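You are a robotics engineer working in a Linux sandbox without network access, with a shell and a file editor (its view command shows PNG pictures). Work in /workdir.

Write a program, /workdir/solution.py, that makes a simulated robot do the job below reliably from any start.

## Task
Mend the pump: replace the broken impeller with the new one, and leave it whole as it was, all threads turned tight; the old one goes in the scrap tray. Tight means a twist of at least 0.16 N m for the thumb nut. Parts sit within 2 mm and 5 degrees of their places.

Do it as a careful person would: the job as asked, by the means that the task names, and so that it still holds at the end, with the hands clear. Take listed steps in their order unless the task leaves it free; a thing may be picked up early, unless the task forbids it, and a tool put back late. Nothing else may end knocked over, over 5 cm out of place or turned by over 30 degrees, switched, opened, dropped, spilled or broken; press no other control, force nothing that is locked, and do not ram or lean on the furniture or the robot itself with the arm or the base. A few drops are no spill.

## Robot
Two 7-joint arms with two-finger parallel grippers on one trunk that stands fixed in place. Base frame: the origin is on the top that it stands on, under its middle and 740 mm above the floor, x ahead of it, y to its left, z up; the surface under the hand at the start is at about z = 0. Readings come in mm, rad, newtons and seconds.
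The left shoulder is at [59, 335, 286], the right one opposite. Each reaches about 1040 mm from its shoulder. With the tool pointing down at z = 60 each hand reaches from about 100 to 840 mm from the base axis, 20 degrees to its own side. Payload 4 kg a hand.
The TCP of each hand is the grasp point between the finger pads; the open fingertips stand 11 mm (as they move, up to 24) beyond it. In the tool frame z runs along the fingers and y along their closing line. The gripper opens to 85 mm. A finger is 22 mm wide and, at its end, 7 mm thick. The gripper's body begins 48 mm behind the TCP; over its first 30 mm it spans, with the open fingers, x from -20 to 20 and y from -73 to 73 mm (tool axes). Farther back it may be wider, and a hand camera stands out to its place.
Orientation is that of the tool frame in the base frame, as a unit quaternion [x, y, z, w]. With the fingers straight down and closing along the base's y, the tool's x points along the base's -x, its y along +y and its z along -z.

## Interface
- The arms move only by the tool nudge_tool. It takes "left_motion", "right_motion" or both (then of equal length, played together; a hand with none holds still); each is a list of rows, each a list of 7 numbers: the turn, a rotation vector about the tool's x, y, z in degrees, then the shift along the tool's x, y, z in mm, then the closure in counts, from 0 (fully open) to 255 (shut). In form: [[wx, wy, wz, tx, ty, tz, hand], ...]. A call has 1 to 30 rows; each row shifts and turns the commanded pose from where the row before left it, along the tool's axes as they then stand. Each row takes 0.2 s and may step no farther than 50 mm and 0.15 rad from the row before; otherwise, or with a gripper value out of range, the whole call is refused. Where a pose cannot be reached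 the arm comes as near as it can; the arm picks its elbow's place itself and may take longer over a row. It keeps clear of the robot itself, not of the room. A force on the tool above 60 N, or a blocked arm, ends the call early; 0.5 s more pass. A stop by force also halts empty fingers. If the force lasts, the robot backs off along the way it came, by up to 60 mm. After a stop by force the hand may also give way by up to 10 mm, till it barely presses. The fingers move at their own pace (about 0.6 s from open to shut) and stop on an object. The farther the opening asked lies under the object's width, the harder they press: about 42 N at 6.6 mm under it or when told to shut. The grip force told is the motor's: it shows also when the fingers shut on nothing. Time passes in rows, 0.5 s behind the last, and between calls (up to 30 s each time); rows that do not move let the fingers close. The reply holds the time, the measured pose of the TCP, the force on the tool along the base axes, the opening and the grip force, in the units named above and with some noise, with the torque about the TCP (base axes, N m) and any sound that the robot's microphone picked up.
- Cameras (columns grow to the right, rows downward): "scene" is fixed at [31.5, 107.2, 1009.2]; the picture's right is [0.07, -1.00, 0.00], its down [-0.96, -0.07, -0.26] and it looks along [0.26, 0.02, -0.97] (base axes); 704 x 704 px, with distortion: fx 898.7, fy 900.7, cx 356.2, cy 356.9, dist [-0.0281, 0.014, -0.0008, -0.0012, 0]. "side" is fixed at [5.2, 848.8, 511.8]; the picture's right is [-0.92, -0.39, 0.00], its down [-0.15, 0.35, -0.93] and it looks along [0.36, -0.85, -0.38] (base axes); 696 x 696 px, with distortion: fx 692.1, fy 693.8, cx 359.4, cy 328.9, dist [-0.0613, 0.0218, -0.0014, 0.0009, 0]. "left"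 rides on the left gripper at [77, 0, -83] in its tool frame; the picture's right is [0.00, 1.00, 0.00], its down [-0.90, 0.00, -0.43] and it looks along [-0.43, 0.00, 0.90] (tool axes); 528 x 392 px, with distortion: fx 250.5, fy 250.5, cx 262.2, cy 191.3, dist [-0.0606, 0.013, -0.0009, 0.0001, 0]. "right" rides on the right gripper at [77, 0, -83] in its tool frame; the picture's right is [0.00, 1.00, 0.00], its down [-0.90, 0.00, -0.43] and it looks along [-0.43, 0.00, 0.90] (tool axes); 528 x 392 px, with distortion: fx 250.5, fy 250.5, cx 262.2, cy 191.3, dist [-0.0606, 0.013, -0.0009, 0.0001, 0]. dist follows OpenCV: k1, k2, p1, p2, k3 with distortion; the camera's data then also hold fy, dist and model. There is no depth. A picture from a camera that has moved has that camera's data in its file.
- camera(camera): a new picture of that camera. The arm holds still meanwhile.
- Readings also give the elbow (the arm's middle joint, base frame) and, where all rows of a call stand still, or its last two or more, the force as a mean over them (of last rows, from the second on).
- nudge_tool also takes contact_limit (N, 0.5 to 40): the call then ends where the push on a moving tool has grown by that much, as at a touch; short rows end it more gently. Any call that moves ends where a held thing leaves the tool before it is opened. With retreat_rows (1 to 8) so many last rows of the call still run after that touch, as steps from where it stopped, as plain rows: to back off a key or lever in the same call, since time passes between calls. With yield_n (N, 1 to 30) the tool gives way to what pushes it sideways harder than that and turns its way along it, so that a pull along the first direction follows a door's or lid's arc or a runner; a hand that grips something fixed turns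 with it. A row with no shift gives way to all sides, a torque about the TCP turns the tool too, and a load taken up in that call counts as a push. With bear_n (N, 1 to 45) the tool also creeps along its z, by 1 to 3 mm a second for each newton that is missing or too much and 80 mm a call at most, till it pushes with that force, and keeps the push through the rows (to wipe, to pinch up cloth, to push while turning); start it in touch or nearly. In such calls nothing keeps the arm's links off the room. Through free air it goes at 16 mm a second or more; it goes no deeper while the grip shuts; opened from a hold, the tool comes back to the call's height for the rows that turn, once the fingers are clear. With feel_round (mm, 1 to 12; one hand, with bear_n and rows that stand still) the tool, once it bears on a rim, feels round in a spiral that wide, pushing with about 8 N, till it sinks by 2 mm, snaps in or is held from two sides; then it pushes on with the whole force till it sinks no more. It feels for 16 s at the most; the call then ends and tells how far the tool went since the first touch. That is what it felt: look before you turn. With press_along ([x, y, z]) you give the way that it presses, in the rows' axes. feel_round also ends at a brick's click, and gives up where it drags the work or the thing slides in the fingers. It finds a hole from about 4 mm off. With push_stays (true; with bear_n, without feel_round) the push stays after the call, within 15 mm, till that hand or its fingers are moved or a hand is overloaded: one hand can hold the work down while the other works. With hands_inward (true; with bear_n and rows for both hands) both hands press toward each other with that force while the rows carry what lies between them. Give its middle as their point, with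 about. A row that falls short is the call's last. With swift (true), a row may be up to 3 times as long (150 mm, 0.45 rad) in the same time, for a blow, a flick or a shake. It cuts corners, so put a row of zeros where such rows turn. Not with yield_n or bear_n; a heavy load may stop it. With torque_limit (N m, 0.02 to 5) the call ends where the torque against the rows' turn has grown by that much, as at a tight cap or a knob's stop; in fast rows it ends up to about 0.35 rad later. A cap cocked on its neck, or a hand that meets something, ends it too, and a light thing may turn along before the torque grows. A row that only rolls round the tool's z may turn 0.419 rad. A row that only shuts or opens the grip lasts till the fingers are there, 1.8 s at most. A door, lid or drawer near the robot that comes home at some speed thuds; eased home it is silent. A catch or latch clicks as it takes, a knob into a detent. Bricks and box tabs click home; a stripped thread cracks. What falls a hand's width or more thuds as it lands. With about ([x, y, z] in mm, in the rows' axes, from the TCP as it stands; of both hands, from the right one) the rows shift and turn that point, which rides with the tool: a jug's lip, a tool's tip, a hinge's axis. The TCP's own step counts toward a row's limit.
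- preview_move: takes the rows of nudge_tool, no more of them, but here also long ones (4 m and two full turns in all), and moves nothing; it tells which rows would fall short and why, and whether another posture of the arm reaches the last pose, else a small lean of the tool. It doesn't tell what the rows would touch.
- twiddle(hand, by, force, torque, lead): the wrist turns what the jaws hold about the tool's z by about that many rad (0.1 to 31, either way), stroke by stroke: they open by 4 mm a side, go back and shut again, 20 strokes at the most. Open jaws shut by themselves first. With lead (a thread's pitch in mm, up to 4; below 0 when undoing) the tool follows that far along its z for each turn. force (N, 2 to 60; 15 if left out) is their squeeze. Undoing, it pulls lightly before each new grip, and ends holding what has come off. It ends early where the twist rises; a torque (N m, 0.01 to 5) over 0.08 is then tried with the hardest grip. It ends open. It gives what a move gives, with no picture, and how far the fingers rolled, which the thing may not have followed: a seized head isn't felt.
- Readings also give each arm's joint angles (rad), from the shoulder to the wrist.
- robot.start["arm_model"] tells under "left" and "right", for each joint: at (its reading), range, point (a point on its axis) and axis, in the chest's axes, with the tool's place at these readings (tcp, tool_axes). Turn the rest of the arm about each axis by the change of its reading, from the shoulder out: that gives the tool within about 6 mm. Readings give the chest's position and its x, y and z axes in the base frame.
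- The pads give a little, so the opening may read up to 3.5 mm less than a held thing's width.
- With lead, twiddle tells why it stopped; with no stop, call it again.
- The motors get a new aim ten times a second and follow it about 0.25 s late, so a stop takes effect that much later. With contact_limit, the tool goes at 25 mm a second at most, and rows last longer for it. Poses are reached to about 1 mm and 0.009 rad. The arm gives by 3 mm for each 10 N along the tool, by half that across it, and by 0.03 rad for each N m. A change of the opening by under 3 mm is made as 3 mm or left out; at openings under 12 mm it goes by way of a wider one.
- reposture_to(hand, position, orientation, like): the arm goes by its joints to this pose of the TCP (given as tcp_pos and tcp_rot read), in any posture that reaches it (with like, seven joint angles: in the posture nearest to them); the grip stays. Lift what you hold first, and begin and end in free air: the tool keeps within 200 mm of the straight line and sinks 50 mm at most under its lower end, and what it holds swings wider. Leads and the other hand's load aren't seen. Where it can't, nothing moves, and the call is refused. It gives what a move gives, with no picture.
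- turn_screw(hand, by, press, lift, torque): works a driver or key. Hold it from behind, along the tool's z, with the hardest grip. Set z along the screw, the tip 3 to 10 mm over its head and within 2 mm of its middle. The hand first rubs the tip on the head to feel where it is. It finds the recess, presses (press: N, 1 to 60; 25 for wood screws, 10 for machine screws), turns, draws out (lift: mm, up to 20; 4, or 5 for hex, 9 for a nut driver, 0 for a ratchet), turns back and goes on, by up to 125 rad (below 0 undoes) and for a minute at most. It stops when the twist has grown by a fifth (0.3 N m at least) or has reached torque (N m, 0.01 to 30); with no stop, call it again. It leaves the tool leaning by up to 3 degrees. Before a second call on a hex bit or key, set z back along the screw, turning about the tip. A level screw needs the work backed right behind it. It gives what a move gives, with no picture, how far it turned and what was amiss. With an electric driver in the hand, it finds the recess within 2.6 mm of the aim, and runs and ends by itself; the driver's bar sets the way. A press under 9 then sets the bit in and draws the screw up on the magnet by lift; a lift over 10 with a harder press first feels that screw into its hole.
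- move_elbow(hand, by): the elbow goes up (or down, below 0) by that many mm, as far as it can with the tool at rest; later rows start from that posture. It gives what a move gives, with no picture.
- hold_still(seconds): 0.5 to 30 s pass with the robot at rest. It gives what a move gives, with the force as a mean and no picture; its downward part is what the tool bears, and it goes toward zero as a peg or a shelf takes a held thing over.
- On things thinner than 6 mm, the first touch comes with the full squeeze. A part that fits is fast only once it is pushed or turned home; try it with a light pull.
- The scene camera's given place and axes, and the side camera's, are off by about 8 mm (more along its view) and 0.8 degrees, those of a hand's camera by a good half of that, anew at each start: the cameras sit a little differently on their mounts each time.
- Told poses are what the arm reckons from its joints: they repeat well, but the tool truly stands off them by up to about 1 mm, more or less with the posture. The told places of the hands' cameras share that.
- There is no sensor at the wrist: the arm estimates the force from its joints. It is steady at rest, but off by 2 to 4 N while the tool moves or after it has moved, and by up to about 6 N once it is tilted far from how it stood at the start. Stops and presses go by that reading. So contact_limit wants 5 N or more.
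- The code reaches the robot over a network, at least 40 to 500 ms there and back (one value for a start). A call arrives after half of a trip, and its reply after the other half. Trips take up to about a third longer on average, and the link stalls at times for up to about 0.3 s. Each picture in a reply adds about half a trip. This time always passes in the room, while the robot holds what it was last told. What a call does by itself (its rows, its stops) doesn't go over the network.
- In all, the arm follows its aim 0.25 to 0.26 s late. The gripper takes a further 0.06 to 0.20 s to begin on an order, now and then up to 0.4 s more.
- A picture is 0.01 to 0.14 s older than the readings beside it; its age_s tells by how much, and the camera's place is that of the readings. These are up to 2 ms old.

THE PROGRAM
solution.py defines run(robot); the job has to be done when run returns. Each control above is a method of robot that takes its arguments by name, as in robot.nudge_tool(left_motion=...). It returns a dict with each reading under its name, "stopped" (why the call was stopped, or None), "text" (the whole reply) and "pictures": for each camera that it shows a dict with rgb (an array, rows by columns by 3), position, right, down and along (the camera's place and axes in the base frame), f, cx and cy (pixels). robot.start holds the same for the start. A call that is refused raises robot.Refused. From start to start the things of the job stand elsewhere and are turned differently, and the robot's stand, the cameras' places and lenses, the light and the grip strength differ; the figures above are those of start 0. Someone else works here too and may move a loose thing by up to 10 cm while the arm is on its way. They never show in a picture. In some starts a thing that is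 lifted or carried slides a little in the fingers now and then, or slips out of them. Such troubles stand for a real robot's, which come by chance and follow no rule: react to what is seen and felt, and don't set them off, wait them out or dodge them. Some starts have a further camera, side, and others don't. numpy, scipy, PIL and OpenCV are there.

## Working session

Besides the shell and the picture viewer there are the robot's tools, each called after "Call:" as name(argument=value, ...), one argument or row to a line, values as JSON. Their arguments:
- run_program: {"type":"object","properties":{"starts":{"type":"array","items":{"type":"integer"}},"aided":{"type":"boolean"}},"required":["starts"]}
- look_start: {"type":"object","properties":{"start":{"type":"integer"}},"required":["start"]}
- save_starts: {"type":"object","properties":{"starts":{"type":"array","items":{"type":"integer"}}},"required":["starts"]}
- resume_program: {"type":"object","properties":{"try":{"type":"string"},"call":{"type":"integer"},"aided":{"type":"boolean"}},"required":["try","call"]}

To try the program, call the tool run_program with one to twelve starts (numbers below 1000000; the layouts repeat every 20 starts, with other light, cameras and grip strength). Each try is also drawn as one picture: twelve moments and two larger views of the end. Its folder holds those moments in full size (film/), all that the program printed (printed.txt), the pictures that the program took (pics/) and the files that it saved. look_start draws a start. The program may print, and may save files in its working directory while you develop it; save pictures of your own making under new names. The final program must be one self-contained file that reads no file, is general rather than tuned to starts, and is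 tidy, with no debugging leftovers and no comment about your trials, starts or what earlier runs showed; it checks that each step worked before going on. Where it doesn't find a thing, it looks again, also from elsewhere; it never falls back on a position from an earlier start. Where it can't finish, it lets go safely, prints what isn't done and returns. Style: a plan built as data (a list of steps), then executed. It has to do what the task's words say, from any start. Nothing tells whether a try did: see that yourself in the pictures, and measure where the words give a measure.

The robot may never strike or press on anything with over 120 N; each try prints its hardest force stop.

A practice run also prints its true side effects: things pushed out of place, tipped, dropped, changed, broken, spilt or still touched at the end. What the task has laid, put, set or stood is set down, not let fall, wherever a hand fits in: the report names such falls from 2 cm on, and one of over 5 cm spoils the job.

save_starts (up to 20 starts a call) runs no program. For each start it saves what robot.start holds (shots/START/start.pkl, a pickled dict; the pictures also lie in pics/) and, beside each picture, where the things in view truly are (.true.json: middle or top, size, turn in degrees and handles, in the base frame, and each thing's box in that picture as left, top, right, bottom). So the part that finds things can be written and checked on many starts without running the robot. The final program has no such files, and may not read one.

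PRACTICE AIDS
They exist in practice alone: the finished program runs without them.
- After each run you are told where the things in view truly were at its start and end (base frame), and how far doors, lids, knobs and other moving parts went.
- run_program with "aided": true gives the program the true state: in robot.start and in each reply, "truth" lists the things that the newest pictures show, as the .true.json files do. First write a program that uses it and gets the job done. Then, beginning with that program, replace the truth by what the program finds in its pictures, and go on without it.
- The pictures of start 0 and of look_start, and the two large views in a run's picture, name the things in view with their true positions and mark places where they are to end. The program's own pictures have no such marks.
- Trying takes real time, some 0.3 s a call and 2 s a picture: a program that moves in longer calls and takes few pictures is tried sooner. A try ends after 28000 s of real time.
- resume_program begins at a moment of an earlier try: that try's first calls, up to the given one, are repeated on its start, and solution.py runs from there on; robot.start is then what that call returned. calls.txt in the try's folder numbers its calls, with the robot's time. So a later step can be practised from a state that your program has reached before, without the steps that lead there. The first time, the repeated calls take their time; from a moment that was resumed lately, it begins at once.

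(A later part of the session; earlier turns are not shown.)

Call:
run_program(
  starts=[3,4,6,8,11,12,13,14,15,16,18,19],
  aided=true,
)

```text
start 3: the program ran to its end; ended at 1627 s after 771 calls; force stops 0; side effects: none; picture: runs/067_start3/film.png
truly, at the start (base frame, mm): pump motor middle [274.0, -107.0, 61.0], turned -84.0 degrees; new impeller middle [424.0, -211.0, 8.0], turned 3.0 degrees; pump housing middle [276.0, -123.0, 97.0], turned -84.0 degrees; clamp ring middle [273.0, -95.0, 116.0], turned -84.0 degrees; lock cap middle [274.0, -107.0, 94.0], turned -84.0 degrees; thumb nut middle [321.0, -128.0, 123.0], turned -84.0 degrees; thumb nut middle [269.0, -56.0, 123.0], turned -84.0 degrees; thumb nut middle [233.0, -136.0, 123.0], turned -84.0 degrees; broken impeller middle [274.0, -107.0, 79.0], turned -84.0 degrees; scrap tray top [227.0, 66.0, 4.0], turned -83.0 degrees; pump leaflet middle [589.0, 140.0, 133.0], turned -90.0 degrees; pointer post middle [450.0, -530.0, 30.0], turned 0.0 degrees; wheel stand middle [531.0, -410.0, 50.0], turned 0.0 degrees; pointer middle [325.0, -530.0, 5.0], turned 6.0 degrees; pointer nut middle [580.0, -530.0, 10.0], turned 0.0 degrees; wheel disc middle [290.0, -395.0, 16.0], turned 14.0 degrees
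truly, at the end (base frame, mm): pump motor middle [274.0, -106.0, 61.0], turned -84.0 degrees; new impeller middle [274.0, -106.0, 79.0], turned -84.0 degrees; pump housing middle [275.0, -122.0, 97.0], turned -84.0 degrees; clamp ring middle [272.0, -94.0, 117.0], turned -84.0 degrees; lock cap middle [274.0, -106.0, 94.0], turned -83.0 degrees; thumb nut middle [321.0, -126.0, 124.0], turned 169.0 degrees; thumb nut middle [269.0, -55.0, 124.0], turned 155.0 degrees; thumb nut middle [233.0, -136.0, 124.0], turned 170.0 degrees; broken impeller middle [227.0, 66.0, 12.0], turned -105.0 degrees; scrap tray top [227.0, 66.0, 4.0], turned -83.0 degrees; scrap tray middle [227.0, 66.0, 11.0], turned -83.0 degrees; small tier middle [310.0, 195.0, 12.0], turned -90.0 degrees; fountain base middle [338.0, 490.0, 40.0], turned -90.0 degrees; switch knob middle [220.0, 215.0, 9.0], turned -20.0 degrees; auger middle [230.0, 640.0, 79.0], turned -70.0 degrees; crown middle [415.0, 190.0, 9.0], turned -90.0 degrees
case None None
811 Could not put on the new impeller: the fingers have not got the new impeller
The pump is mended.
robot 1627 s, real 1210 s, cpu 33, calls 771, pictures 147

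start 4: the program ran to its end; ended at 1247 s after 659 calls; force stops 0; side effects: none; picture: runs/067_start4/film.png
truly, at the start (base frame, mm): pump motor middle [202.0, -82.0, 61.0], turned -121.0 degrees; new impeller middle [361.0, -226.0, 8.0], turned -19.0 degrees; pump housing middle [193.0, -96.0, 97.0], turned -121.0 degrees; clamp ring middle [208.0, -72.0, 116.0], turned -121.0 degrees; lock cap middle [202.0, -82.0, 94.0], turned -121.0 degrees; thumb nut middle [226.0, -127.0, 123.0], turned -121.0 degrees; thumb nut middle [228.0, -38.0, 123.0], turned -121.0 degrees; thumb nut middle [151.0, -81.0, 123.0], turned -121.0 degrees; broken impeller middle [202.0, -82.0, 79.0], turned -121.0 degrees; scrap tray top [191.0, 122.0, 4.0], turned -85.0 degrees; pump leaflet middle [589.0, 140.0, 133.0], turned -90.0 degrees; pointer post middle [450.0, -530.0, 30.0], turned 0.0 degrees; wheel stand middle [531.0, -410.0, 50.0], turned 0.0 degrees; pointer nut middle [580.0, -530.0, 10.0], turned 0.0 degrees; pointer middle [325.0, -530.0, 5.0], turned 6.0 degrees; crown middle [415.0, 190.0, 9.0], turned -90.0 degrees
truly, at the end (base frame, mm): pump motor middle [180.0, -130.0, 61.0], turned -117.0 degrees; new impeller middle [311.0, -190.0, 8.0], turned -19.0 degrees; coin trap middle [400.0, 71.0, 20.0], turned -85.0 degrees; pump housing middle [305.0, 55.0, 31.0], turned -108.0 degrees; clamp ring middle [355.0, -28.0, 8.0], turned -118.0 degrees; lock cap middle [380.0, -129.0, 7.0], turned -147.0 degrees; thumb nut middle [239.0, -9.0, 11.0], turned 32.0 degrees; thumb nut middle [320.0, -129.0, 11.0], turned -13.0 degrees; thumb nut middle [189.0, 20.0, 11.0], turned -3.0 degrees; broken impeller middle [190.0, 123.0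, 12.0], turned -90.0 degrees; scrap tray top [191.0, 122.0, 4.0], turned -85.0 degrees; fountain base middle [337.0, 490.0, 40.0], turned -90.0 degrees; auger middle [230.0, 640.0, 79.0], turned -70.0 degrees; medium tier middle [253.0, 320.0, 13.0], turned -90.0 degrees; auger nut middle [215.0, 570.0, 12.0], turned -90.0 degrees; prize wheel leaflet middle [675.0, -186.0, 133.0], turned 0.0 degrees
case pump (180, -150)
692 Could not take off the clamp ring: the clamp ring sticks on the pump
937 Could not put on the new impeller: the hand cannot get at the new impeller
1025 Could not put on the new impeller: the hand cannot get at the new impeller
1116 Could not put on the new impeller: the hand cannot get at the new impeller
1206 Could not put on the new impeller: the hand cannot get at the new impeller
Not done: put on the new impeller; put on the lock cap; put on the coin trap; put on the housing; put on the clamp ring; screw on 
robot 1247 s, real 923 s, cpu 52, calls 659, pictures 149

start 6: the program ran to its end; ended at 678 s after 268 calls; force stops 1, the hardest at 60 N; side effects: none; picture: runs/067_start6/film.png
truly, at the start (base frame, mm): pump motor middle [171.0, -6.0, 61.0], turned -120.0 degrees; new impeller middle [312.0, -222.0, 8.0], turned 69.0 degrees; pump housing middle [162.0, -20.0, 97.0], turned -120.0 degrees; clamp ring middle [176.0, 4.0, 116.0], turned -120.0 degrees; lock cap middle [171.0, -6.0, 94.0], turned -120.0 degrees; thumb nut middle [196.0, -50.0, 123.0], turned -120.0 degrees; thumb nut middle [196.0, 38.0, 123.0], turned -120.0 degrees; thumb nut middle [120.0, -6.0, 123.0], turned -120.0 degrees; broken impeller middle [171.0, -6.0, 79.0], turned -120.0 degrees; scrap tray top [351.0, 55.0,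 4.0], turned 81.0 degrees; pump leaflet middle [589.0, 140.0, 133.0], turned -90.0 degrees; small tier middle [310.0, 195.0, 12.0], turned -90.0 degrees; crown middle [415.0, 190.0, 9.0], turned -90.0 degrees; scrap tray middle [351.0, 55.0, 11.0], turned 81.0 degrees; switch knob middle [220.0, 215.0, 9.0], turned -20.0 degrees; large tier middle [400.0, 310.0, 13.0], turned -90.0 degrees
truly, at the end (base frame, mm): pump motor middle [171.0, -7.0, 61.0], turned -120.0 degrees; new impeller middle [312.0, -222.0, 8.0], turned 69.0 degrees; coin trap middle [171.0, -7.0, 86.0], turned -120.0 degrees; pump housing middle [163.0, -21.0, 97.0], turned -120.0 degrees; clamp ring middle [177.0, 3.0, 116.0], turned -120.0 degrees; lock cap middle [171.0, -7.0, 94.0], turned -120.0 degrees; thumb nut middle [197.0, -51.0, 123.0], turned 163.0 degrees; thumb nut middle [197.0, 37.0, 123.0], turned -120.0 degrees; thumb nut middle [120.0, -7.0, 123.0], turned -120.0 degrees; broken impeller middle [171.0, -7.0, 79.0], turned -120.0 degrees; scrap tray top [351.0, 55.0, 4.0], turned 81.0 degrees; scrap tray middle [351.0, 55.0, 11.0], turned 81.0 degrees; switch knob middle [220.0, 215.0, 9.0], turned -20.0 degrees; small tier middle [310.0, 195.0, 12.0], turned -90.0 degrees; crown middle [415.0, 190.0, 9.0], turned -90.0 degrees; wheel disc middle [290.0, -395.0, 16.0], turned 14.0 degrees
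case nut (455, -190)
240 Could not stage: the fingers are empty
355 Could not recover: stopped in row 17 (right hand): the force on the tool passed its limit at 60 N (the readings are from after
568 Could not screw on thumb nut 1: thumb nut 1 has not run down
The pump is mended.
robot 677 s, real 485 s, cpu 22, calls 268, pictures 45

start 8: the program ran to its end; ended at 1594 s after 816 calls; force stops 0; side effects: none; picture: runs/067_start8/film.png
truly, at the start (base frame, mm): pump motor middle [227.0, -105.0, 61.0], turned -99.0 degrees; new impeller middle [385.0, -158.0, 8.0], turned -17.0 degrees; pump housing middle [224.0, -122.0, 97.0], turned -99.0 degrees; clamp ring middle [228.0, -94.0, 116.0], turned -99.0 degrees; lock cap middle [227.0, -105.0, 94.0], turned -99.0 degrees; thumb nut middle [266.0, -137.0, 123.0], turned -99.0 degrees; thumb nut middle [235.0, -55.0, 123.0], turned -99.0 degrees; thumb nut middle [179.0, -124.0, 123.0], turned -99.0 degrees; broken impeller middle [227.0, -105.0, 79.0], turned -99.0 degrees; scrap tray top [268.0, 78.0, 4.0], turned -96.0 degrees; pointer post middle [450.0, -530.0, 30.0], turned 0.0 degrees; wheel stand middle [531.0, -410.0, 50.0], turned 0.0 degrees; pointer nut middle [580.0, -530.0, 10.0], turned 0.0 degrees; pointer middle [325.0, -530.0, 5.0], turned 6.0 degrees; wheel disc middle [290.0, -395.0, 16.0], turned 14.0 degrees; pump leaflet middle [589.0, 140.0, 133.0], turned -90.0 degrees
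truly, at the end (base frame, mm): pump motor middle [199.0, -151.0, 61.0], turned -100.0 degrees; new impeller middle [199.0, -151.0, 79.0], turned -100.0 degrees; coin trap middle [200.0, -151.0, 86.0], turned -100.0 degrees; pump housing middle [197.0, -167.0, 97.0], turned -100.0 degrees; clamp ring middle [201.0, -140.0, 117.0], turned -99.0 degrees; lock cap middle [199.0, -151.0, 94.0], turned -99.0 degrees; thumb nut middle [239.0, -183.0, 124.0], turned 142.0 degrees; thumb nut middle [208.0, -101.0, 124.0], turned -158.0 degrees; thumb nut middle [151.0, -169.0, 124.0], turned 162.0 degrees; broken impeller middle [266.0, 79.0, 12.0], turned -105.0 degrees; scrap tray top [268.0, 78.0, 4.0], turned -96.0 degrees; scrap tray middle [268.0, 78.0, 11.0], turned -96.0 degrees; small tier middle [310.0, 195.0, 12.0], turned -90.0 degrees; fountain base middle [338.0, 490.0, 40.0], turned -90.0 degrees; switch knob middle [220.0, 215.0, 9.0], turned -20.0 degrees; auger middle [230.0, 640.0, 79.0], turned -70.0 degrees
case pump (195, -160)
The pump is mended.
robot 1594 s, real 1225 s, cpu 37, calls 816, pictures 160

start 11: the program ran to its end; ended at 2060 s after 931 calls; force stops 0; side effects: none; picture: runs/067_start11/film.png
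truly, at the start (base frame, mm): pump motor middle [367.0, -189.0, 61.0], turned -90.0 degrees; new impeller middle [116.0, -210.0, 8.0], turned -139.0 degrees; coin trap middle [367.0, -189.0, 86.0], turned -90.0 degrees; pump housing middle [367.0, -206.0, 97.0], turned -90.0 degrees; clamp ring middle [367.0, -178.0, 116.0], turned -90.0 degrees; lock cap middle [367.0, -189.0, 94.0], turned -90.0 degrees; thumb nut middle [411.0, -215.0, 123.0], turned -90.0 degrees; thumb nut middle [367.0, -138.0, 123.0], turned -90.0 degrees; thumb nut middle [323.0, -215.0, 123.0], turned -90.0 degrees; broken impeller middle [367.0, -189.0, 79.0], turned -90.0 degrees; scrap tray top [146.0, -77.0, 4.0], turned -138.0 degrees; pump leaflet middle [589.0, 90.0, 133.0], turned -90.0 degrees; wheel disc middle [290.0, -445.0, 16.0], turned 14.0 degrees; pointer post middle [450.0, -580.0, 30.0], turned 0.0 degrees; wheel stand middle [531.0, -460.0, 50.0], turned 0.0 degrees; pointer middle [325.0, -580.0, 5.0], turned 6.0 degrees
truly, at the end (base frame, mm): pump motor middle [370.0, -190.0, 61.0], turned -86.0 degrees; new impeller middle [370.0, -190.0, 79.0], turned 33.0 degrees; coin trap middle [370.0, -191.0, 86.0], turned -85.0 degrees; pump housing middle [371.0, -207.0, 97.0], turned -86.0 degrees; clamp ring middle [370.0, -179.0, 117.0], turned -85.0 degrees; lock cap middle [370.0, -190.0, 94.0], turned -70.0 degrees; thumb nut middle [416.0, -212.0, 124.0], turned 160.0 degrees; thumb nut middle [366.0, -139.0, 124.0], turned 164.0 degrees; thumb nut middle [328.0, -219.0, 124.0], turned 158.0 degrees; broken impeller middle [145.0, -77.0, 12.0], turned -15.0 degrees; scrap tray top [146.0, -77.0, 4.0], turned -138.0 degrees; scrap tray middle [146.0, -77.0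, 11.0], turned -138.0 degrees; small tier middle [310.0, 145.0, 12.0], turned -90.0 degrees; switch knob middle [220.0, 165.0, 9.0], turned -20.0 degrees; auger middle [230.0, 590.0, 79.0], turned -70.0 degrees; crown middle [415.0, 140.0, 9.0], turned -90.0 degrees
case pump (382, -189)
137 Could not make room round the pump: the pump has not followed the hand
1143 Could not put on the new impeller: the hand cannot get at the new impeller
The pump is mended.
robot 2060 s, real 1383 s, cpu 42, calls 931, pictures 174

start 12: the program crashed; ended at 65 s after 26 calls; force stops 0; side effects: dp scrap is still touched; picture: runs/067_start12/film.png
truly, at the start (base frame, mm): pump motor middle [364.0, -69.0, 61.0], turned -91.0 degrees; new impeller middle [182.0, -3.0, 8.0], turned 6.0 degrees; coin trap middle [364.0, -69.0, 86.0], turned -91.0 degrees; pump housing middle [364.0, -85.0, 97.0], turned -91.0 degrees; clamp ring middle [364.0, -57.0, 116.0], turned -91.0 degrees; lock cap middle [364.0, -69.0, 94.0], turned -91.0 degrees; thumb nut middle [408.0, -95.0, 123.0], turned -91.0 degrees; thumb nut middle [364.0, -18.0, 123.0], turned -91.0 degrees; thumb nut middle [319.0, -94.0, 123.0], turned -91.0 degrees; broken impeller middle [364.0, -69.0, 79.0], turned -91.0 degrees; scrap tray top [193.0, 115.0, 4.0], turned -107.0 degrees; pump leaflet middle [589.0, 140.0, 133.0], turned -90.0 degrees; crown middle [415.0, 190.0, 9.0], turned -90.0 degrees; wheel stand middle [531.0, -410.0, 50.0], turned 0.0 degrees; small tier middle [310.0, 195.0, 12.0], turned -90.0 degrees; wheel disc middle [290.0, -395.0, 16.0], turned 14.0 degrees
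truly, at the end (base frame, mm): pump motor middle [364.0, -69.0, 61.0], turned -91.0 degrees; new impeller middle [182.0, -3.0, 8.0], turned 6.0 degrees; coin trap middle [364.0, -69.0, 86.0], turned -91.0 degrees; pump housing middle [364.0, -85.0, 97.0], turned -91.0 degrees; clamp ring middle [364.0, -57.0, 116.0], turned -91.0 degrees; thumb nut middle [408.0, -95.0, 123.0], turned -91.0 degrees; thumb nut middle [364.0, -18.0, 123.0], turned -91.0 degrees; thumb nut middle [319.0, -94.0, 123.0], turned -91.0 degrees; scrap tray top [195.0, 115.0, 4.0], turned -107.0 degrees; scrap tray middle [195.0, 115.0, 11.0], turned -107.0 degrees; switch knob middle [220.0, 215.0, 9.0], turned -20.0 degrees; small tier middle [310.0, 195.0, 12.0], turned -90.0 degrees; crown middle [415.0, 190.0, 9.0], turned -90.0 degrees; medium tier middle [253.0, 320.0, 13.0], turned -90.0 degrees; large tier middle [400.0, 310.0, 13.0], turned -90.0 degrees; pump leaflet middle [589.0, 140.0, 133.0], turned -90.0 degrees
case tray (175, -185)
robot 65 s, real 43 s, cpu 7, calls 26, pictures 7
Traceback (most recent call last):
  File "solution.py", line 1828, in run
    try: _run(_S)
         ~~~~^^^^
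  File "solution.py", line 1688, in run
    job = Job(robot)
  File "solution.py", line 1868, in Job
    _stage_tray(j, np.array(xy)); PLAN = [s for s in PLAN if not s[0].startswith(('screw on', 'see that thumb', 'put on the h', 'put on the c'))]
    ~~~~~~~~~~~^^^^^^^^^^^^^^^^^
  File "solution.py", line 1851, in _stage_tray
    _log(f'STAGE tray {best}'); assert np.isfinite(best[0]); _carry(j, *best[1], 22)
                                                             ~~~~~~^^^^^^^^^^^^^^^^^
  File "solution.py", line 1840, in _carry
    arm = j.arm; arm.open(opening); j.travel(a + UP * 60); arm.settle(a + UP * 25); arm.lower(a); arm.shut()
                                                                                                  ~~~~~~~~^^
  File "solution.py", line 650, in shut
    self.play([[0] * 6 + [SHUT]])
    ~~~~~~~~~^^^^^^^^^^^^^^^^^^^^
  File "solution.py", line 584, in play
    raise Trouble('the fingers are empty')
<run_path>.Trouble: the fingers are empty

start 13: the program crashed; ended at 53 s after 25 calls; force stops 0; side effects: dp scrap is still touched; picture: runs/067_start13/film.png
truly, at the start (base frame, mm): pump motor middle [355.0, 46.0, 61.0], turned -94.0 degrees; new impeller middle [389.0, -127.0, 8.0], turned 38.0 degrees; coin trap middle [355.0, 46.0, 86.0], turned -94.0 degrees; pump housing middle [354.0, 30.0, 97.0], turned -94.0 degrees; clamp ring middle [356.0, 58.0, 116.0], turned -94.0 degrees; lock cap middle [355.0, 46.0, 94.0], turned -94.0 degrees; thumb nut middle [397.0, 18.0, 123.0], turned -94.0 degrees; thumb nut middle [359.0, 97.0, 123.0], turned -94.0 degrees; thumb nut middle [309.0, 24.0, 123.0], turned -94.0 degrees; broken impeller middle [355.0, 46.0, 79.0], turned -94.0 degrees; scrap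 tray top [145.0, 36.0, 4.0], turned -109.0 degrees; pump leaflet middle [589.0, 140.0, 133.0], turned -90.0 degrees; crown middle [415.0, 190.0, 9.0], turned -90.0 degrees; large tier middle [400.0, 310.0, 13.0], turned -90.0 degrees; small tier middle [310.0, 195.0, 12.0], turned -90.0 degrees; medium tier middle [253.0, 320.0, 13.0], turned -90.0 degrees
truly, at the end (base frame, mm): pump motor middle [355.0, 46.0, 61.0], turned -94.0 degrees; new impeller middle [389.0, -127.0, 8.0], turned 38.0 degrees; coin trap middle [355.0, 46.0, 86.0], turned -94.0 degrees; pump housing middle [354.0, 30.0, 97.0], turned -94.0 degrees; clamp ring middle [356.0, 58.0, 116.0], turned -94.0 degrees; lock cap middle [355.0, 46.0, 94.0], turned -94.0 degrees; thumb nut middle [397.0, 18.0, 123.0], turned -94.0 degrees; thumb nut middle [359.0, 97.0, 123.0], turned -94.0 degrees; thumb nut middle [309.0, 24.0, 123.0], turned -94.0 degrees; broken impeller middle [355.0, 46.0, 79.0], turned -94.0 degrees; scrap tray top [144.0, 36.0, 4.0], turned -109.0 degrees; scrap tray middle [144.0, 36.0, 11.0], turned -109.0 degrees; switch knob middle [220.0, 215.0, 9.0], turned -20.0 degrees; small tier middle [310.0, 195.0, 12.0], turned -90.0 degrees; crown middle [415.0, 190.0, 9.0], turned -90.0 degrees; medium tier middle [253.0, 320.0, 13.0], turned -90.0 degrees
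case tray (135, -200)
robot 52 s, real 40 s, cpu 7, calls 25, pictures 7
Traceback (most recent call last):
  File "solution.py", line 1828, in run
    try: _run(_S)
         ~~~~^^^^
  File "solution.py", line 1688, in run
    job = Job(robot)
  File "solution.py", line 1868, in Job
    _stage_tray(j, np.array(xy)); PLAN = [s for s in PLAN if not s[0].startswith(('screw on', 'see that thumb', 'put on the h', 'put on the c'))]
    ~~~~~~~~~~~^^^^^^^^^^^^^^^^^
  File "solution.py", line 1851, in _stage_tray
    _log(f'STAGE tray {best}'); assert np.isfinite(best[0]); _carry(j, *best[1], 22)
                                                             ~~~~~~^^^^^^^^^^^^^^^^^
  File "solution.py", line 1840, in _carry
    arm = j.arm; arm.open(opening); j.travel(a + UP * 60); arm.settle(a + UP * 25); arm.lower(a); arm.shut()
                                                                                                  ~~~~~~~~^^
  File "solution.py", line 650, in shut
    self.play([[0] * 6 + [SHUT]])
    ~~~~~~~~~^^^^^^^^^^^^^^^^^^^^
  File "solution.py", line 584, in play
    raise Trouble('the fingers are empty')
<run_path>.Trouble: the fingers are empty

start 14: the program ran to its end; ended at 559 s after 234 calls; force stops 0; side effects: none; picture: runs/067_start14/film.png
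truly, at the start (base frame, mm): pump motor middle [187.0, -25.0, 61.0], turned -89.0 degrees; new impeller middle [388.0, -111.0, 8.0], turned 61.0 degrees; coin trap middle [187.0, -25.0, 86.0], turned -89.0 degrees; pump housing middle [187.0, -42.0, 97.0], turned -89.0 degrees; clamp ring middle [187.0, -14.0, 116.0], turned -89.0 degrees; lock cap middle [187.0, -25.0, 94.0], turned -89.0 degrees; thumb nut middle [232.0, -50.0, 123.0], turned -89.0 degrees; thumb nut middle [186.0, 25.0, 123.0], turned -89.0 degrees; thumb nut middle [143.0, -52.0, 123.0], turned -89.0 degrees; broken impeller middle [187.0, -25.0, 79.0], turned -89.0 degrees; scrap tray top [352.0, 125.0, 4.0], turned -61.0 degrees; pump leaflet middle [589.0, 190.0, 133.0], turned -90.0 degrees; crown middle [415.0, 240.0, 9.0], turned -90.0 degrees; scrap tray middle [352.0, 125.0, 11.0], turned -61.0 degrees; small tier middle [310.0, 245.0, 12.0], turned -90.0 degrees; large tier middle [400.0, 360.0, 13.0], turned -90.0 degrees
truly, at the end (base frame, mm): pump motor middle [189.0, -26.0, 61.0], turned -89.0 degrees; new impeller middle [388.0, -111.0, 8.0], turned 61.0 degrees; coin trap middle [189.0, -26.0, 86.0], turned -89.0 degrees; pump housing middle [189.0, -42.0, 97.0], turned -89.0 degrees; clamp ring middle [188.0, -14.0, 117.0], turned -89.0 degrees; lock cap middle [189.0, -26.0, 94.0], turned -89.0 degrees; thumb nut middle [233.0, -51.0, 124.0], turned -102.0 degrees; thumb nut middle [188.0, 25.0, 123.0], turned -89.0 degrees; thumb nut middle [145.0, -52.0, 123.0], turned -89.0 degrees; broken impeller middle [189.0, -26.0, 79.0], turned -89.0 degrees; scrap tray top [352.0, 125.0, 4.0], turned -61.0 degrees; scrap tray middle [352.0, 125.0, 11.0], turned -61.0 degrees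; wheel disc middle [290.0, -345.0, 16.0], turned 14.0 degrees; small tier middle [310.0, 245.0, 12.0], turned -90.0 degrees; switch knob middle [220.0, 265.0, 9.0], turned -20.0 degrees; crown middle [415.0, 240.0, 9.0], turned -90.0 degrees
case nut (474, -45)
The pump is mended.
robot 559 s, real 438 s, cpu 20, calls 234, pictures 39

start 15: the program crashed; ended at 55 s after 26 calls; force stops 0; side effects: dp scrap is still touched; picture: runs/067_start15/film.png
truly, at the start (base frame, mm): pump motor middle [324.0, -104.0, 61.0], turned -94.0 degrees; new impeller middle [159.0, 8.0, 8.0], turned -111.0 degrees; coin trap middle [324.0, -104.0, 86.0], turned -94.0 degrees; pump housing middle [323.0, -120.0, 97.0], turned -94.0 degrees; clamp ring middle [325.0, -92.0, 116.0], turned -94.0 degrees; lock cap middle [324.0, -104.0, 94.0], turned -94.0 degrees; thumb nut middle [366.0, -132.0, 123.0], turned -94.0 degrees; thumb nut middle [327.0, -53.0, 123.0], turned -94.0 degrees; thumb nut middle [278.0, -126.0, 123.0], turned -94.0 degrees; broken impeller middle [324.0, -104.0, 79.0], turned -94.0 degrees; scrap tray top [189.0, 121.0, 4.0], turned -111.0 degrees; pump leaflet middle [589.0, 140.0, 133.0], turned -90.0 degrees; wheel stand middle [531.0, -410.0, 50.0], turned 0.0 degrees; prize wheel leaflet middle [675.0, -187.0, 133.0], turned 0.0 degrees; wheel disc middle [290.0, -395.0, 16.0], turned 14.0 degrees; pointer post middle [450.0, -530.0, 30.0], turned 0.0 degrees
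truly, at the end (base frame, mm): pump motor middle [324.0, -104.0, 61.0], turned -94.0 degrees; new impeller middle [159.0, 8.0, 8.0], turned -111.0 degrees; pump housing middle [323.0, -120.0, 97.0], turned -94.0 degrees; clamp ring middle [325.0, -92.0, 116.0], turned -94.0 degrees; lock cap middle [324.0, -104.0, 94.0], turned -94.0 degrees; thumb nut middle [366.0, -132.0, 123.0], turned -94.0 degrees; thumb nut middle [327.0, -53.0, 123.0], turned -94.0 degrees; thumb nut middle [278.0, -126.0, 123.0], turned -94.0 degrees; broken impeller middle [324.0, -104.0, 79.0], turned -94.0 degrees; scrap tray top [187.0, 122.0, 4.0], turned -111.0 degrees; scrap tray middle [187.0, 122.0, 11.0], turned -111.0 degrees; switch knob middle [220.0, 215.0, 9.0], turned -20.0 degrees; small tier middle [310.0, 195.0, 12.0], turned -90.0 degrees; crown middle [415.0, 190.0, 9.0], turned -90.0 degrees; medium tier middle [253.0, 320.0, 13.0], turned -90.0 degrees; large tier middle [400.0, 310.0, 13.0], turned -90.0 degrees
case tray (155, -165)
robot 55 s, real 41 s, cpu 7, calls 26, pictures 7
Traceback (most recent call last):
  File "solution.py", line 1828, in run
    try: _run(_S)
         ~~~~^^^^
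  File "solution.py", line 1688, in run
    job = Job(robot)
  File "solution.py", line 1868, in Job
    _stage_tray(j, np.array(xy)); PLAN = [s for s in PLAN if not s[0].startswith(('screw on', 'see that thumb', 'put on the h', 'put on the c'))]
    ~~~~~~~~~~~^^^^^^^^^^^^^^^^^
  File "solution.py", line 1851, in _stage_tray
    _log(f'STAGE tray {best}'); assert np.isfinite(best[0]); _carry(j, *best[1], 22)
                                                             ~~~~~~^^^^^^^^^^^^^^^^^
  File "solution.py", line 1840, in _carry
    arm = j.arm; arm.open(opening); j.travel(a + UP * 60); arm.settle(a + UP * 25); arm.lower(a); arm.shut()
                                                                                                  ~~~~~~~~^^
  File "solution.py", line 650, in shut
    self.play([[0] * 6 + [SHUT]])
    ~~~~~~~~~^^^^^^^^^^^^^^^^^^^^
  File "solution.py", line 584, in play
    raise Trouble('the fingers are empty')
<run_path>.Trouble: the fingers are empty

start 16: the program ran to its end; ended at 532 s after 217 calls; force stops 0; side effects: none; picture: runs/067_start16/film.png
truly, at the start (base frame, mm): pump motor middle [309.0, -58.0, 61.0], turned -84.0 degrees; new impeller middle [316.0, -232.0, 8.0], turned -31.0 degrees; coin trap middle [309.0, -58.0, 86.0], turned -84.0 degrees; pump housing middle [311.0, -75.0, 97.0], turned -84.0 degrees; clamp ring middle [308.0, -47.0, 116.0], turned -84.0 degrees; lock cap middle [309.0, -58.0, 94.0], turned -84.0 degrees; thumb nut middle [356.0, -80.0, 123.0], turned -84.0 degrees; thumb nut middle [304.0, -8.0, 123.0], turned -84.0 degrees; thumb nut middle [268.0, -88.0, 123.0], turned -84.0 degrees; broken impeller middle [309.0, -58.0, 79.0], turned -84.0 degrees; scrap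 tray top [147.0, 62.0, 4.0], turned -75.0 degrees; pump leaflet middle [589.0, 140.0, 133.0], turned -90.0 degrees; wheel disc middle [290.0, -395.0, 16.0], turned 14.0 degrees; crown middle [415.0, 190.0, 9.0], turned -90.0 degrees; wheel stand middle [531.0, -410.0, 50.0], turned 0.0 degrees; small tier middle [310.0, 195.0, 12.0], turned -90.0 degrees
truly, at the end (base frame, mm): pump motor middle [311.0, -59.0, 61.0], turned -85.0 degrees; new impeller middle [316.0, -232.0, 8.0], turned -31.0 degrees; coin trap middle [311.0, -60.0, 86.0], turned -85.0 degrees; pump housing middle [312.0, -76.0, 97.0], turned -85.0 degrees; clamp ring middle [310.0, -48.0, 117.0], turned -85.0 degrees; lock cap middle [311.0, -59.0, 94.0], turned -85.0 degrees; thumb nut middle [357.0, -81.0, 124.0], turned -99.0 degrees; thumb nut middle [306.0, -9.0, 123.0], turned -85.0 degrees; thumb nut middle [269.0, -88.0, 123.0], turned -85.0 degrees; broken impeller middle [311.0, -60.0, 79.0], turned -85.0 degrees; scrap tray top [147.0, 62.0, 4.0], turned -75.0 degrees; scrap tray middle [147.0, 62.0, 11.0], turned -75.0 degrees; crown middle [415.0, 190.0, 9.0], turned -90.0 degrees; small tier middle [310.0, 195.0, 12.0], turned -90.0 degrees; pump leaflet middle [589.0, 140.0, 133.0], turned -90.0 degrees; prize wheel leaflet middle [675.0, -186.0, 133.0], turned 0.0 degrees
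case nut (478, 10)
The pump is mended.
robot 532 s, real 427 s, cpu 15, calls 217, pictures 38

start 18: the program ran to its end; ended at 1722 s after 863 calls; force stops 0; side effects: none; picture: runs/067_start18/film.png
truly, at the start (base frame, mm): pump motor middle [227.0, -100.0, 61.0], turned -63.0 degrees; new impeller middle [391.0, 120.0, 8.0], turned -86.0 degrees; coin trap middle [227.0, -100.0, 86.0], turned -63.0 degrees; pump housing middle [235.0, -115.0, 97.0], turned -63.0 degrees; clamp ring middle [222.0, -90.0, 116.0], turned -63.0 degrees; lock cap middle [227.0, -100.0, 94.0], turned -63.0 degrees; thumb nut middle [278.0, -103.0, 123.0], turned -63.0 degrees; thumb nut middle [204.0, -55.0, 123.0], turned -63.0 degrees; thumb nut middle [199.0, -143.0, 123.0], turned -63.0 degrees; broken impeller middle [227.0, -100.0, 79.0], turned -63.0 degrees; scrap tray top [262.0, 91.0, 4.0], turned -86.0 degrees; pointer post middle [450.0, -530.0, 30.0], turned 0.0 degrees; wheel stand middle [531.0, -410.0, 50.0], turned 0.0 degrees; pump leaflet middle [589.0, 140.0, 133.0], turned -90.0 degrees; pointer middle [325.0, -530.0, 5.0], turned 6.0 degrees; wheel disc middle [290.0, -395.0, 16.0], turned 14.0 degrees
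truly, at the end (base frame, mm): pump motor middle [204.0, -157.0, 61.0], turned -65.0 degrees; new impeller middle [204.0, -157.0, 79.0], turned -65.0 degrees; coin trap middle [205.0, -157.0, 86.0], turned -65.0 degrees; pump housing middle [211.0, -172.0, 97.0], turned -65.0 degrees; clamp ring middle [199.0, -148.0, 117.0], turned -65.0 degrees; lock cap middle [204.0, -157.0, 94.0], turned -47.0 degrees; thumb nut middle [255.0, -162.0, 124.0], turned -157.0 degrees; thumb nut middle [183.0, -111.0, 124.0], turned -173.0 degrees; thumb nut middle [175.0, -199.0, 124.0], turned -175.0 degrees; broken impeller middle [261.0, 93.0, 12.0], turned -105.0 degrees; scrap tray top [262.0, 91.0, 4.0], turned -86.0 degrees; scrap tray middle [262.0, 91.0, 11.0], turned -86.0 degrees; small tier middle [310.0, 195.0, 12.0], turned -90.0 degrees; fountain base middle [337.0, 490.0, 40.0], turned -90.0 degrees; switch knob middle [220.0, 215.0, 9.0], turned -20.0 degrees; auger middle [230.0, 640.0, 79.0], turned -70.0 degrees
case pump (200, -165)
111 Could not make room round the pump: the pump has not followed the hand
1004 Could not put on the housing: the spout does not point as it did
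The pump is mended.
robot 1722 s, real 1309 s, cpu 54, calls 863, pictures 173

start 19: the program ran to its end; ended at 369 s after 141 calls; force stops 1, the hardest at 75 N; side effects: wheel leaflet was pushed out of place; picture: runs/067_start19/film.png
truly, at the start (base frame, mm): pump motor middle [238.0, -91.0, 61.0], turned -87.0 degrees; new impeller middle [388.0, -56.0, 8.0], turned 111.0 degrees; pump housing middle [239.0, -107.0, 97.0], turned -87.0 degrees; clamp ring middle [237.0, -79.0, 116.0], turned -87.0 degrees; lock cap middle [238.0, -91.0, 94.0], turned -87.0 degrees; thumb nut middle [283.0, -114.0, 123.0], turned -87.0 degrees; thumb nut middle [235.0, -40.0, 123.0], turned -87.0 degrees; thumb nut middle [195.0, -119.0, 123.0], turned -87.0 degrees; broken impeller middle [238.0, -91.0, 79.0], turned -87.0 degrees; scrap tray top [257.0, 62.0, 4.0], turned -96.0 degrees; pointer post middle [450.0, -530.0, 30.0], turned 0.0 degrees; wheel stand middle [531.0, -410.0, 50.0], turned 0.0 degrees; pointer nut middle [580.0, -530.0, 10.0], turned 0.0 degrees; pointer middle [325.0, -530.0, 5.0], turned 6.0 degrees; wheel disc middle [290.0, -395.0, 16.0], turned 14.0 degrees; peg block middle [325.0, -597.0, 11.0], turned 0.0 degrees
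truly, at the end (base frame, mm): pump motor middle [238.0, -91.0, 61.0], turned -87.0 degrees; new impeller middle [384.0, -55.0, 8.0], turned 115.0 degrees; coin trap middle [238.0, -91.0, 86.0], turned -87.0 degrees; pump housing middle [239.0, -108.0, 97.0], turned -87.0 degrees; clamp ring middle [238.0, -80.0, 117.0], turned -87.0 degrees; lock cap middle [238.0, -91.0, 94.0], turned -87.0 degrees; thumb nut middle [234.0, -320.0, 11.0], turned 67.0 degrees; thumb nut middle [235.0, -40.0, 123.0], turned -87.0 degrees; thumb nut middle [195.0, -119.0, 123.0], turned -87.0 degrees; broken impeller middle [238.0, -91.0, 79.0], turned -87.0 degrees; scrap tray top [257.0, 62.0, 4.0], turned -96.0 degrees; prize wheel leaflet middle [579.0, -168.0, 144.0], turned -33.0 degrees; fountain base middle [338.0, 490.0, 40.0], turned -90.0 degrees; medium tier middle [253.0, 320.0, 13.0], turned -90.0 degrees; auger nut middle [215.0, 570.0, 12.0], turned -90.0 degrees; large tier middle [400.0, 310.0, 13.0], turned -90.0 degrees
case nut (476, -76)
290 Could not stage: the arm falls short
330 Could not stage: stopped in row 14 (right hand): the force on the tool passed its limit at 75 N (the readings are from after t
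344 Could not stage: the arm falls short
358 Could not stage: the arm falls short
Not done: stage; recover; screw on thumb nut 1
robot 369 s, real 271 s, cpu 9, calls 141, pictures 20
```

```bash
cd /workdir; cat /tmp/mc1.txt | tail -40; ls runs | tail -20; wc -l src/*.py
```

```text
Counter({None: 295, 'the hand cannot get at the pump': 4, 'there is no room for the housing': 1})
Counter({'regrasp new impeller': 80, 'tip 5': 17, 'tip 10': 16, 'slid 20': 12, 'slid 0': 12, 'tip 20': 12, 'tip 15': 11, 'slid 40': 4, 'tip 25': 1})
cannot get at the pump | 76 dy=-50 pump=[ 214. -192.] -105 tray=[152. -11.] 48 imp=[307.   6.] 22 []
cannot get at the pump | 162 dy=0 pump=[ 185. -171.] -85 tray=[ 359. -206.] 73 imp=[199.  26.] 32 []
cannot get at the pump | 246 dy=-50 pump=[ 189. -175.] -74 tray=[353.  19.] 38 imp=[ 414. -284.] 34 []
cannot get at the pump | 280 dy=-50 pump=[ 217. -207.] -77 tray=[162.  -1.] 119 imp=[374.  38.] 3 []
no room for the housing | 178 dy=-50 pump=[ 368. -193.] -86 tray=[383.   6.] 22 imp=[186.  10.] 55 ['slid 20']
064_start262
064_start263
064_start264
064_start265
064_start266
064_start267
065_start257
066_start247
067_start11
067_start12
067_start13
067_start14
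067_start15
067_start16
067_start18
067_start19
067_start3
067_start4
067_start6
067_start8
   85 src/a_head.py
   76 src/b_shapes.py
  123 src/c_view.py
  224 src/d_fit.py
  162 src/e_arm.py
   76 src/f_room.py
  353 src/g_job.py
  547 src/h_hands.py
   48 src/i_plan.py
 1694 total
```

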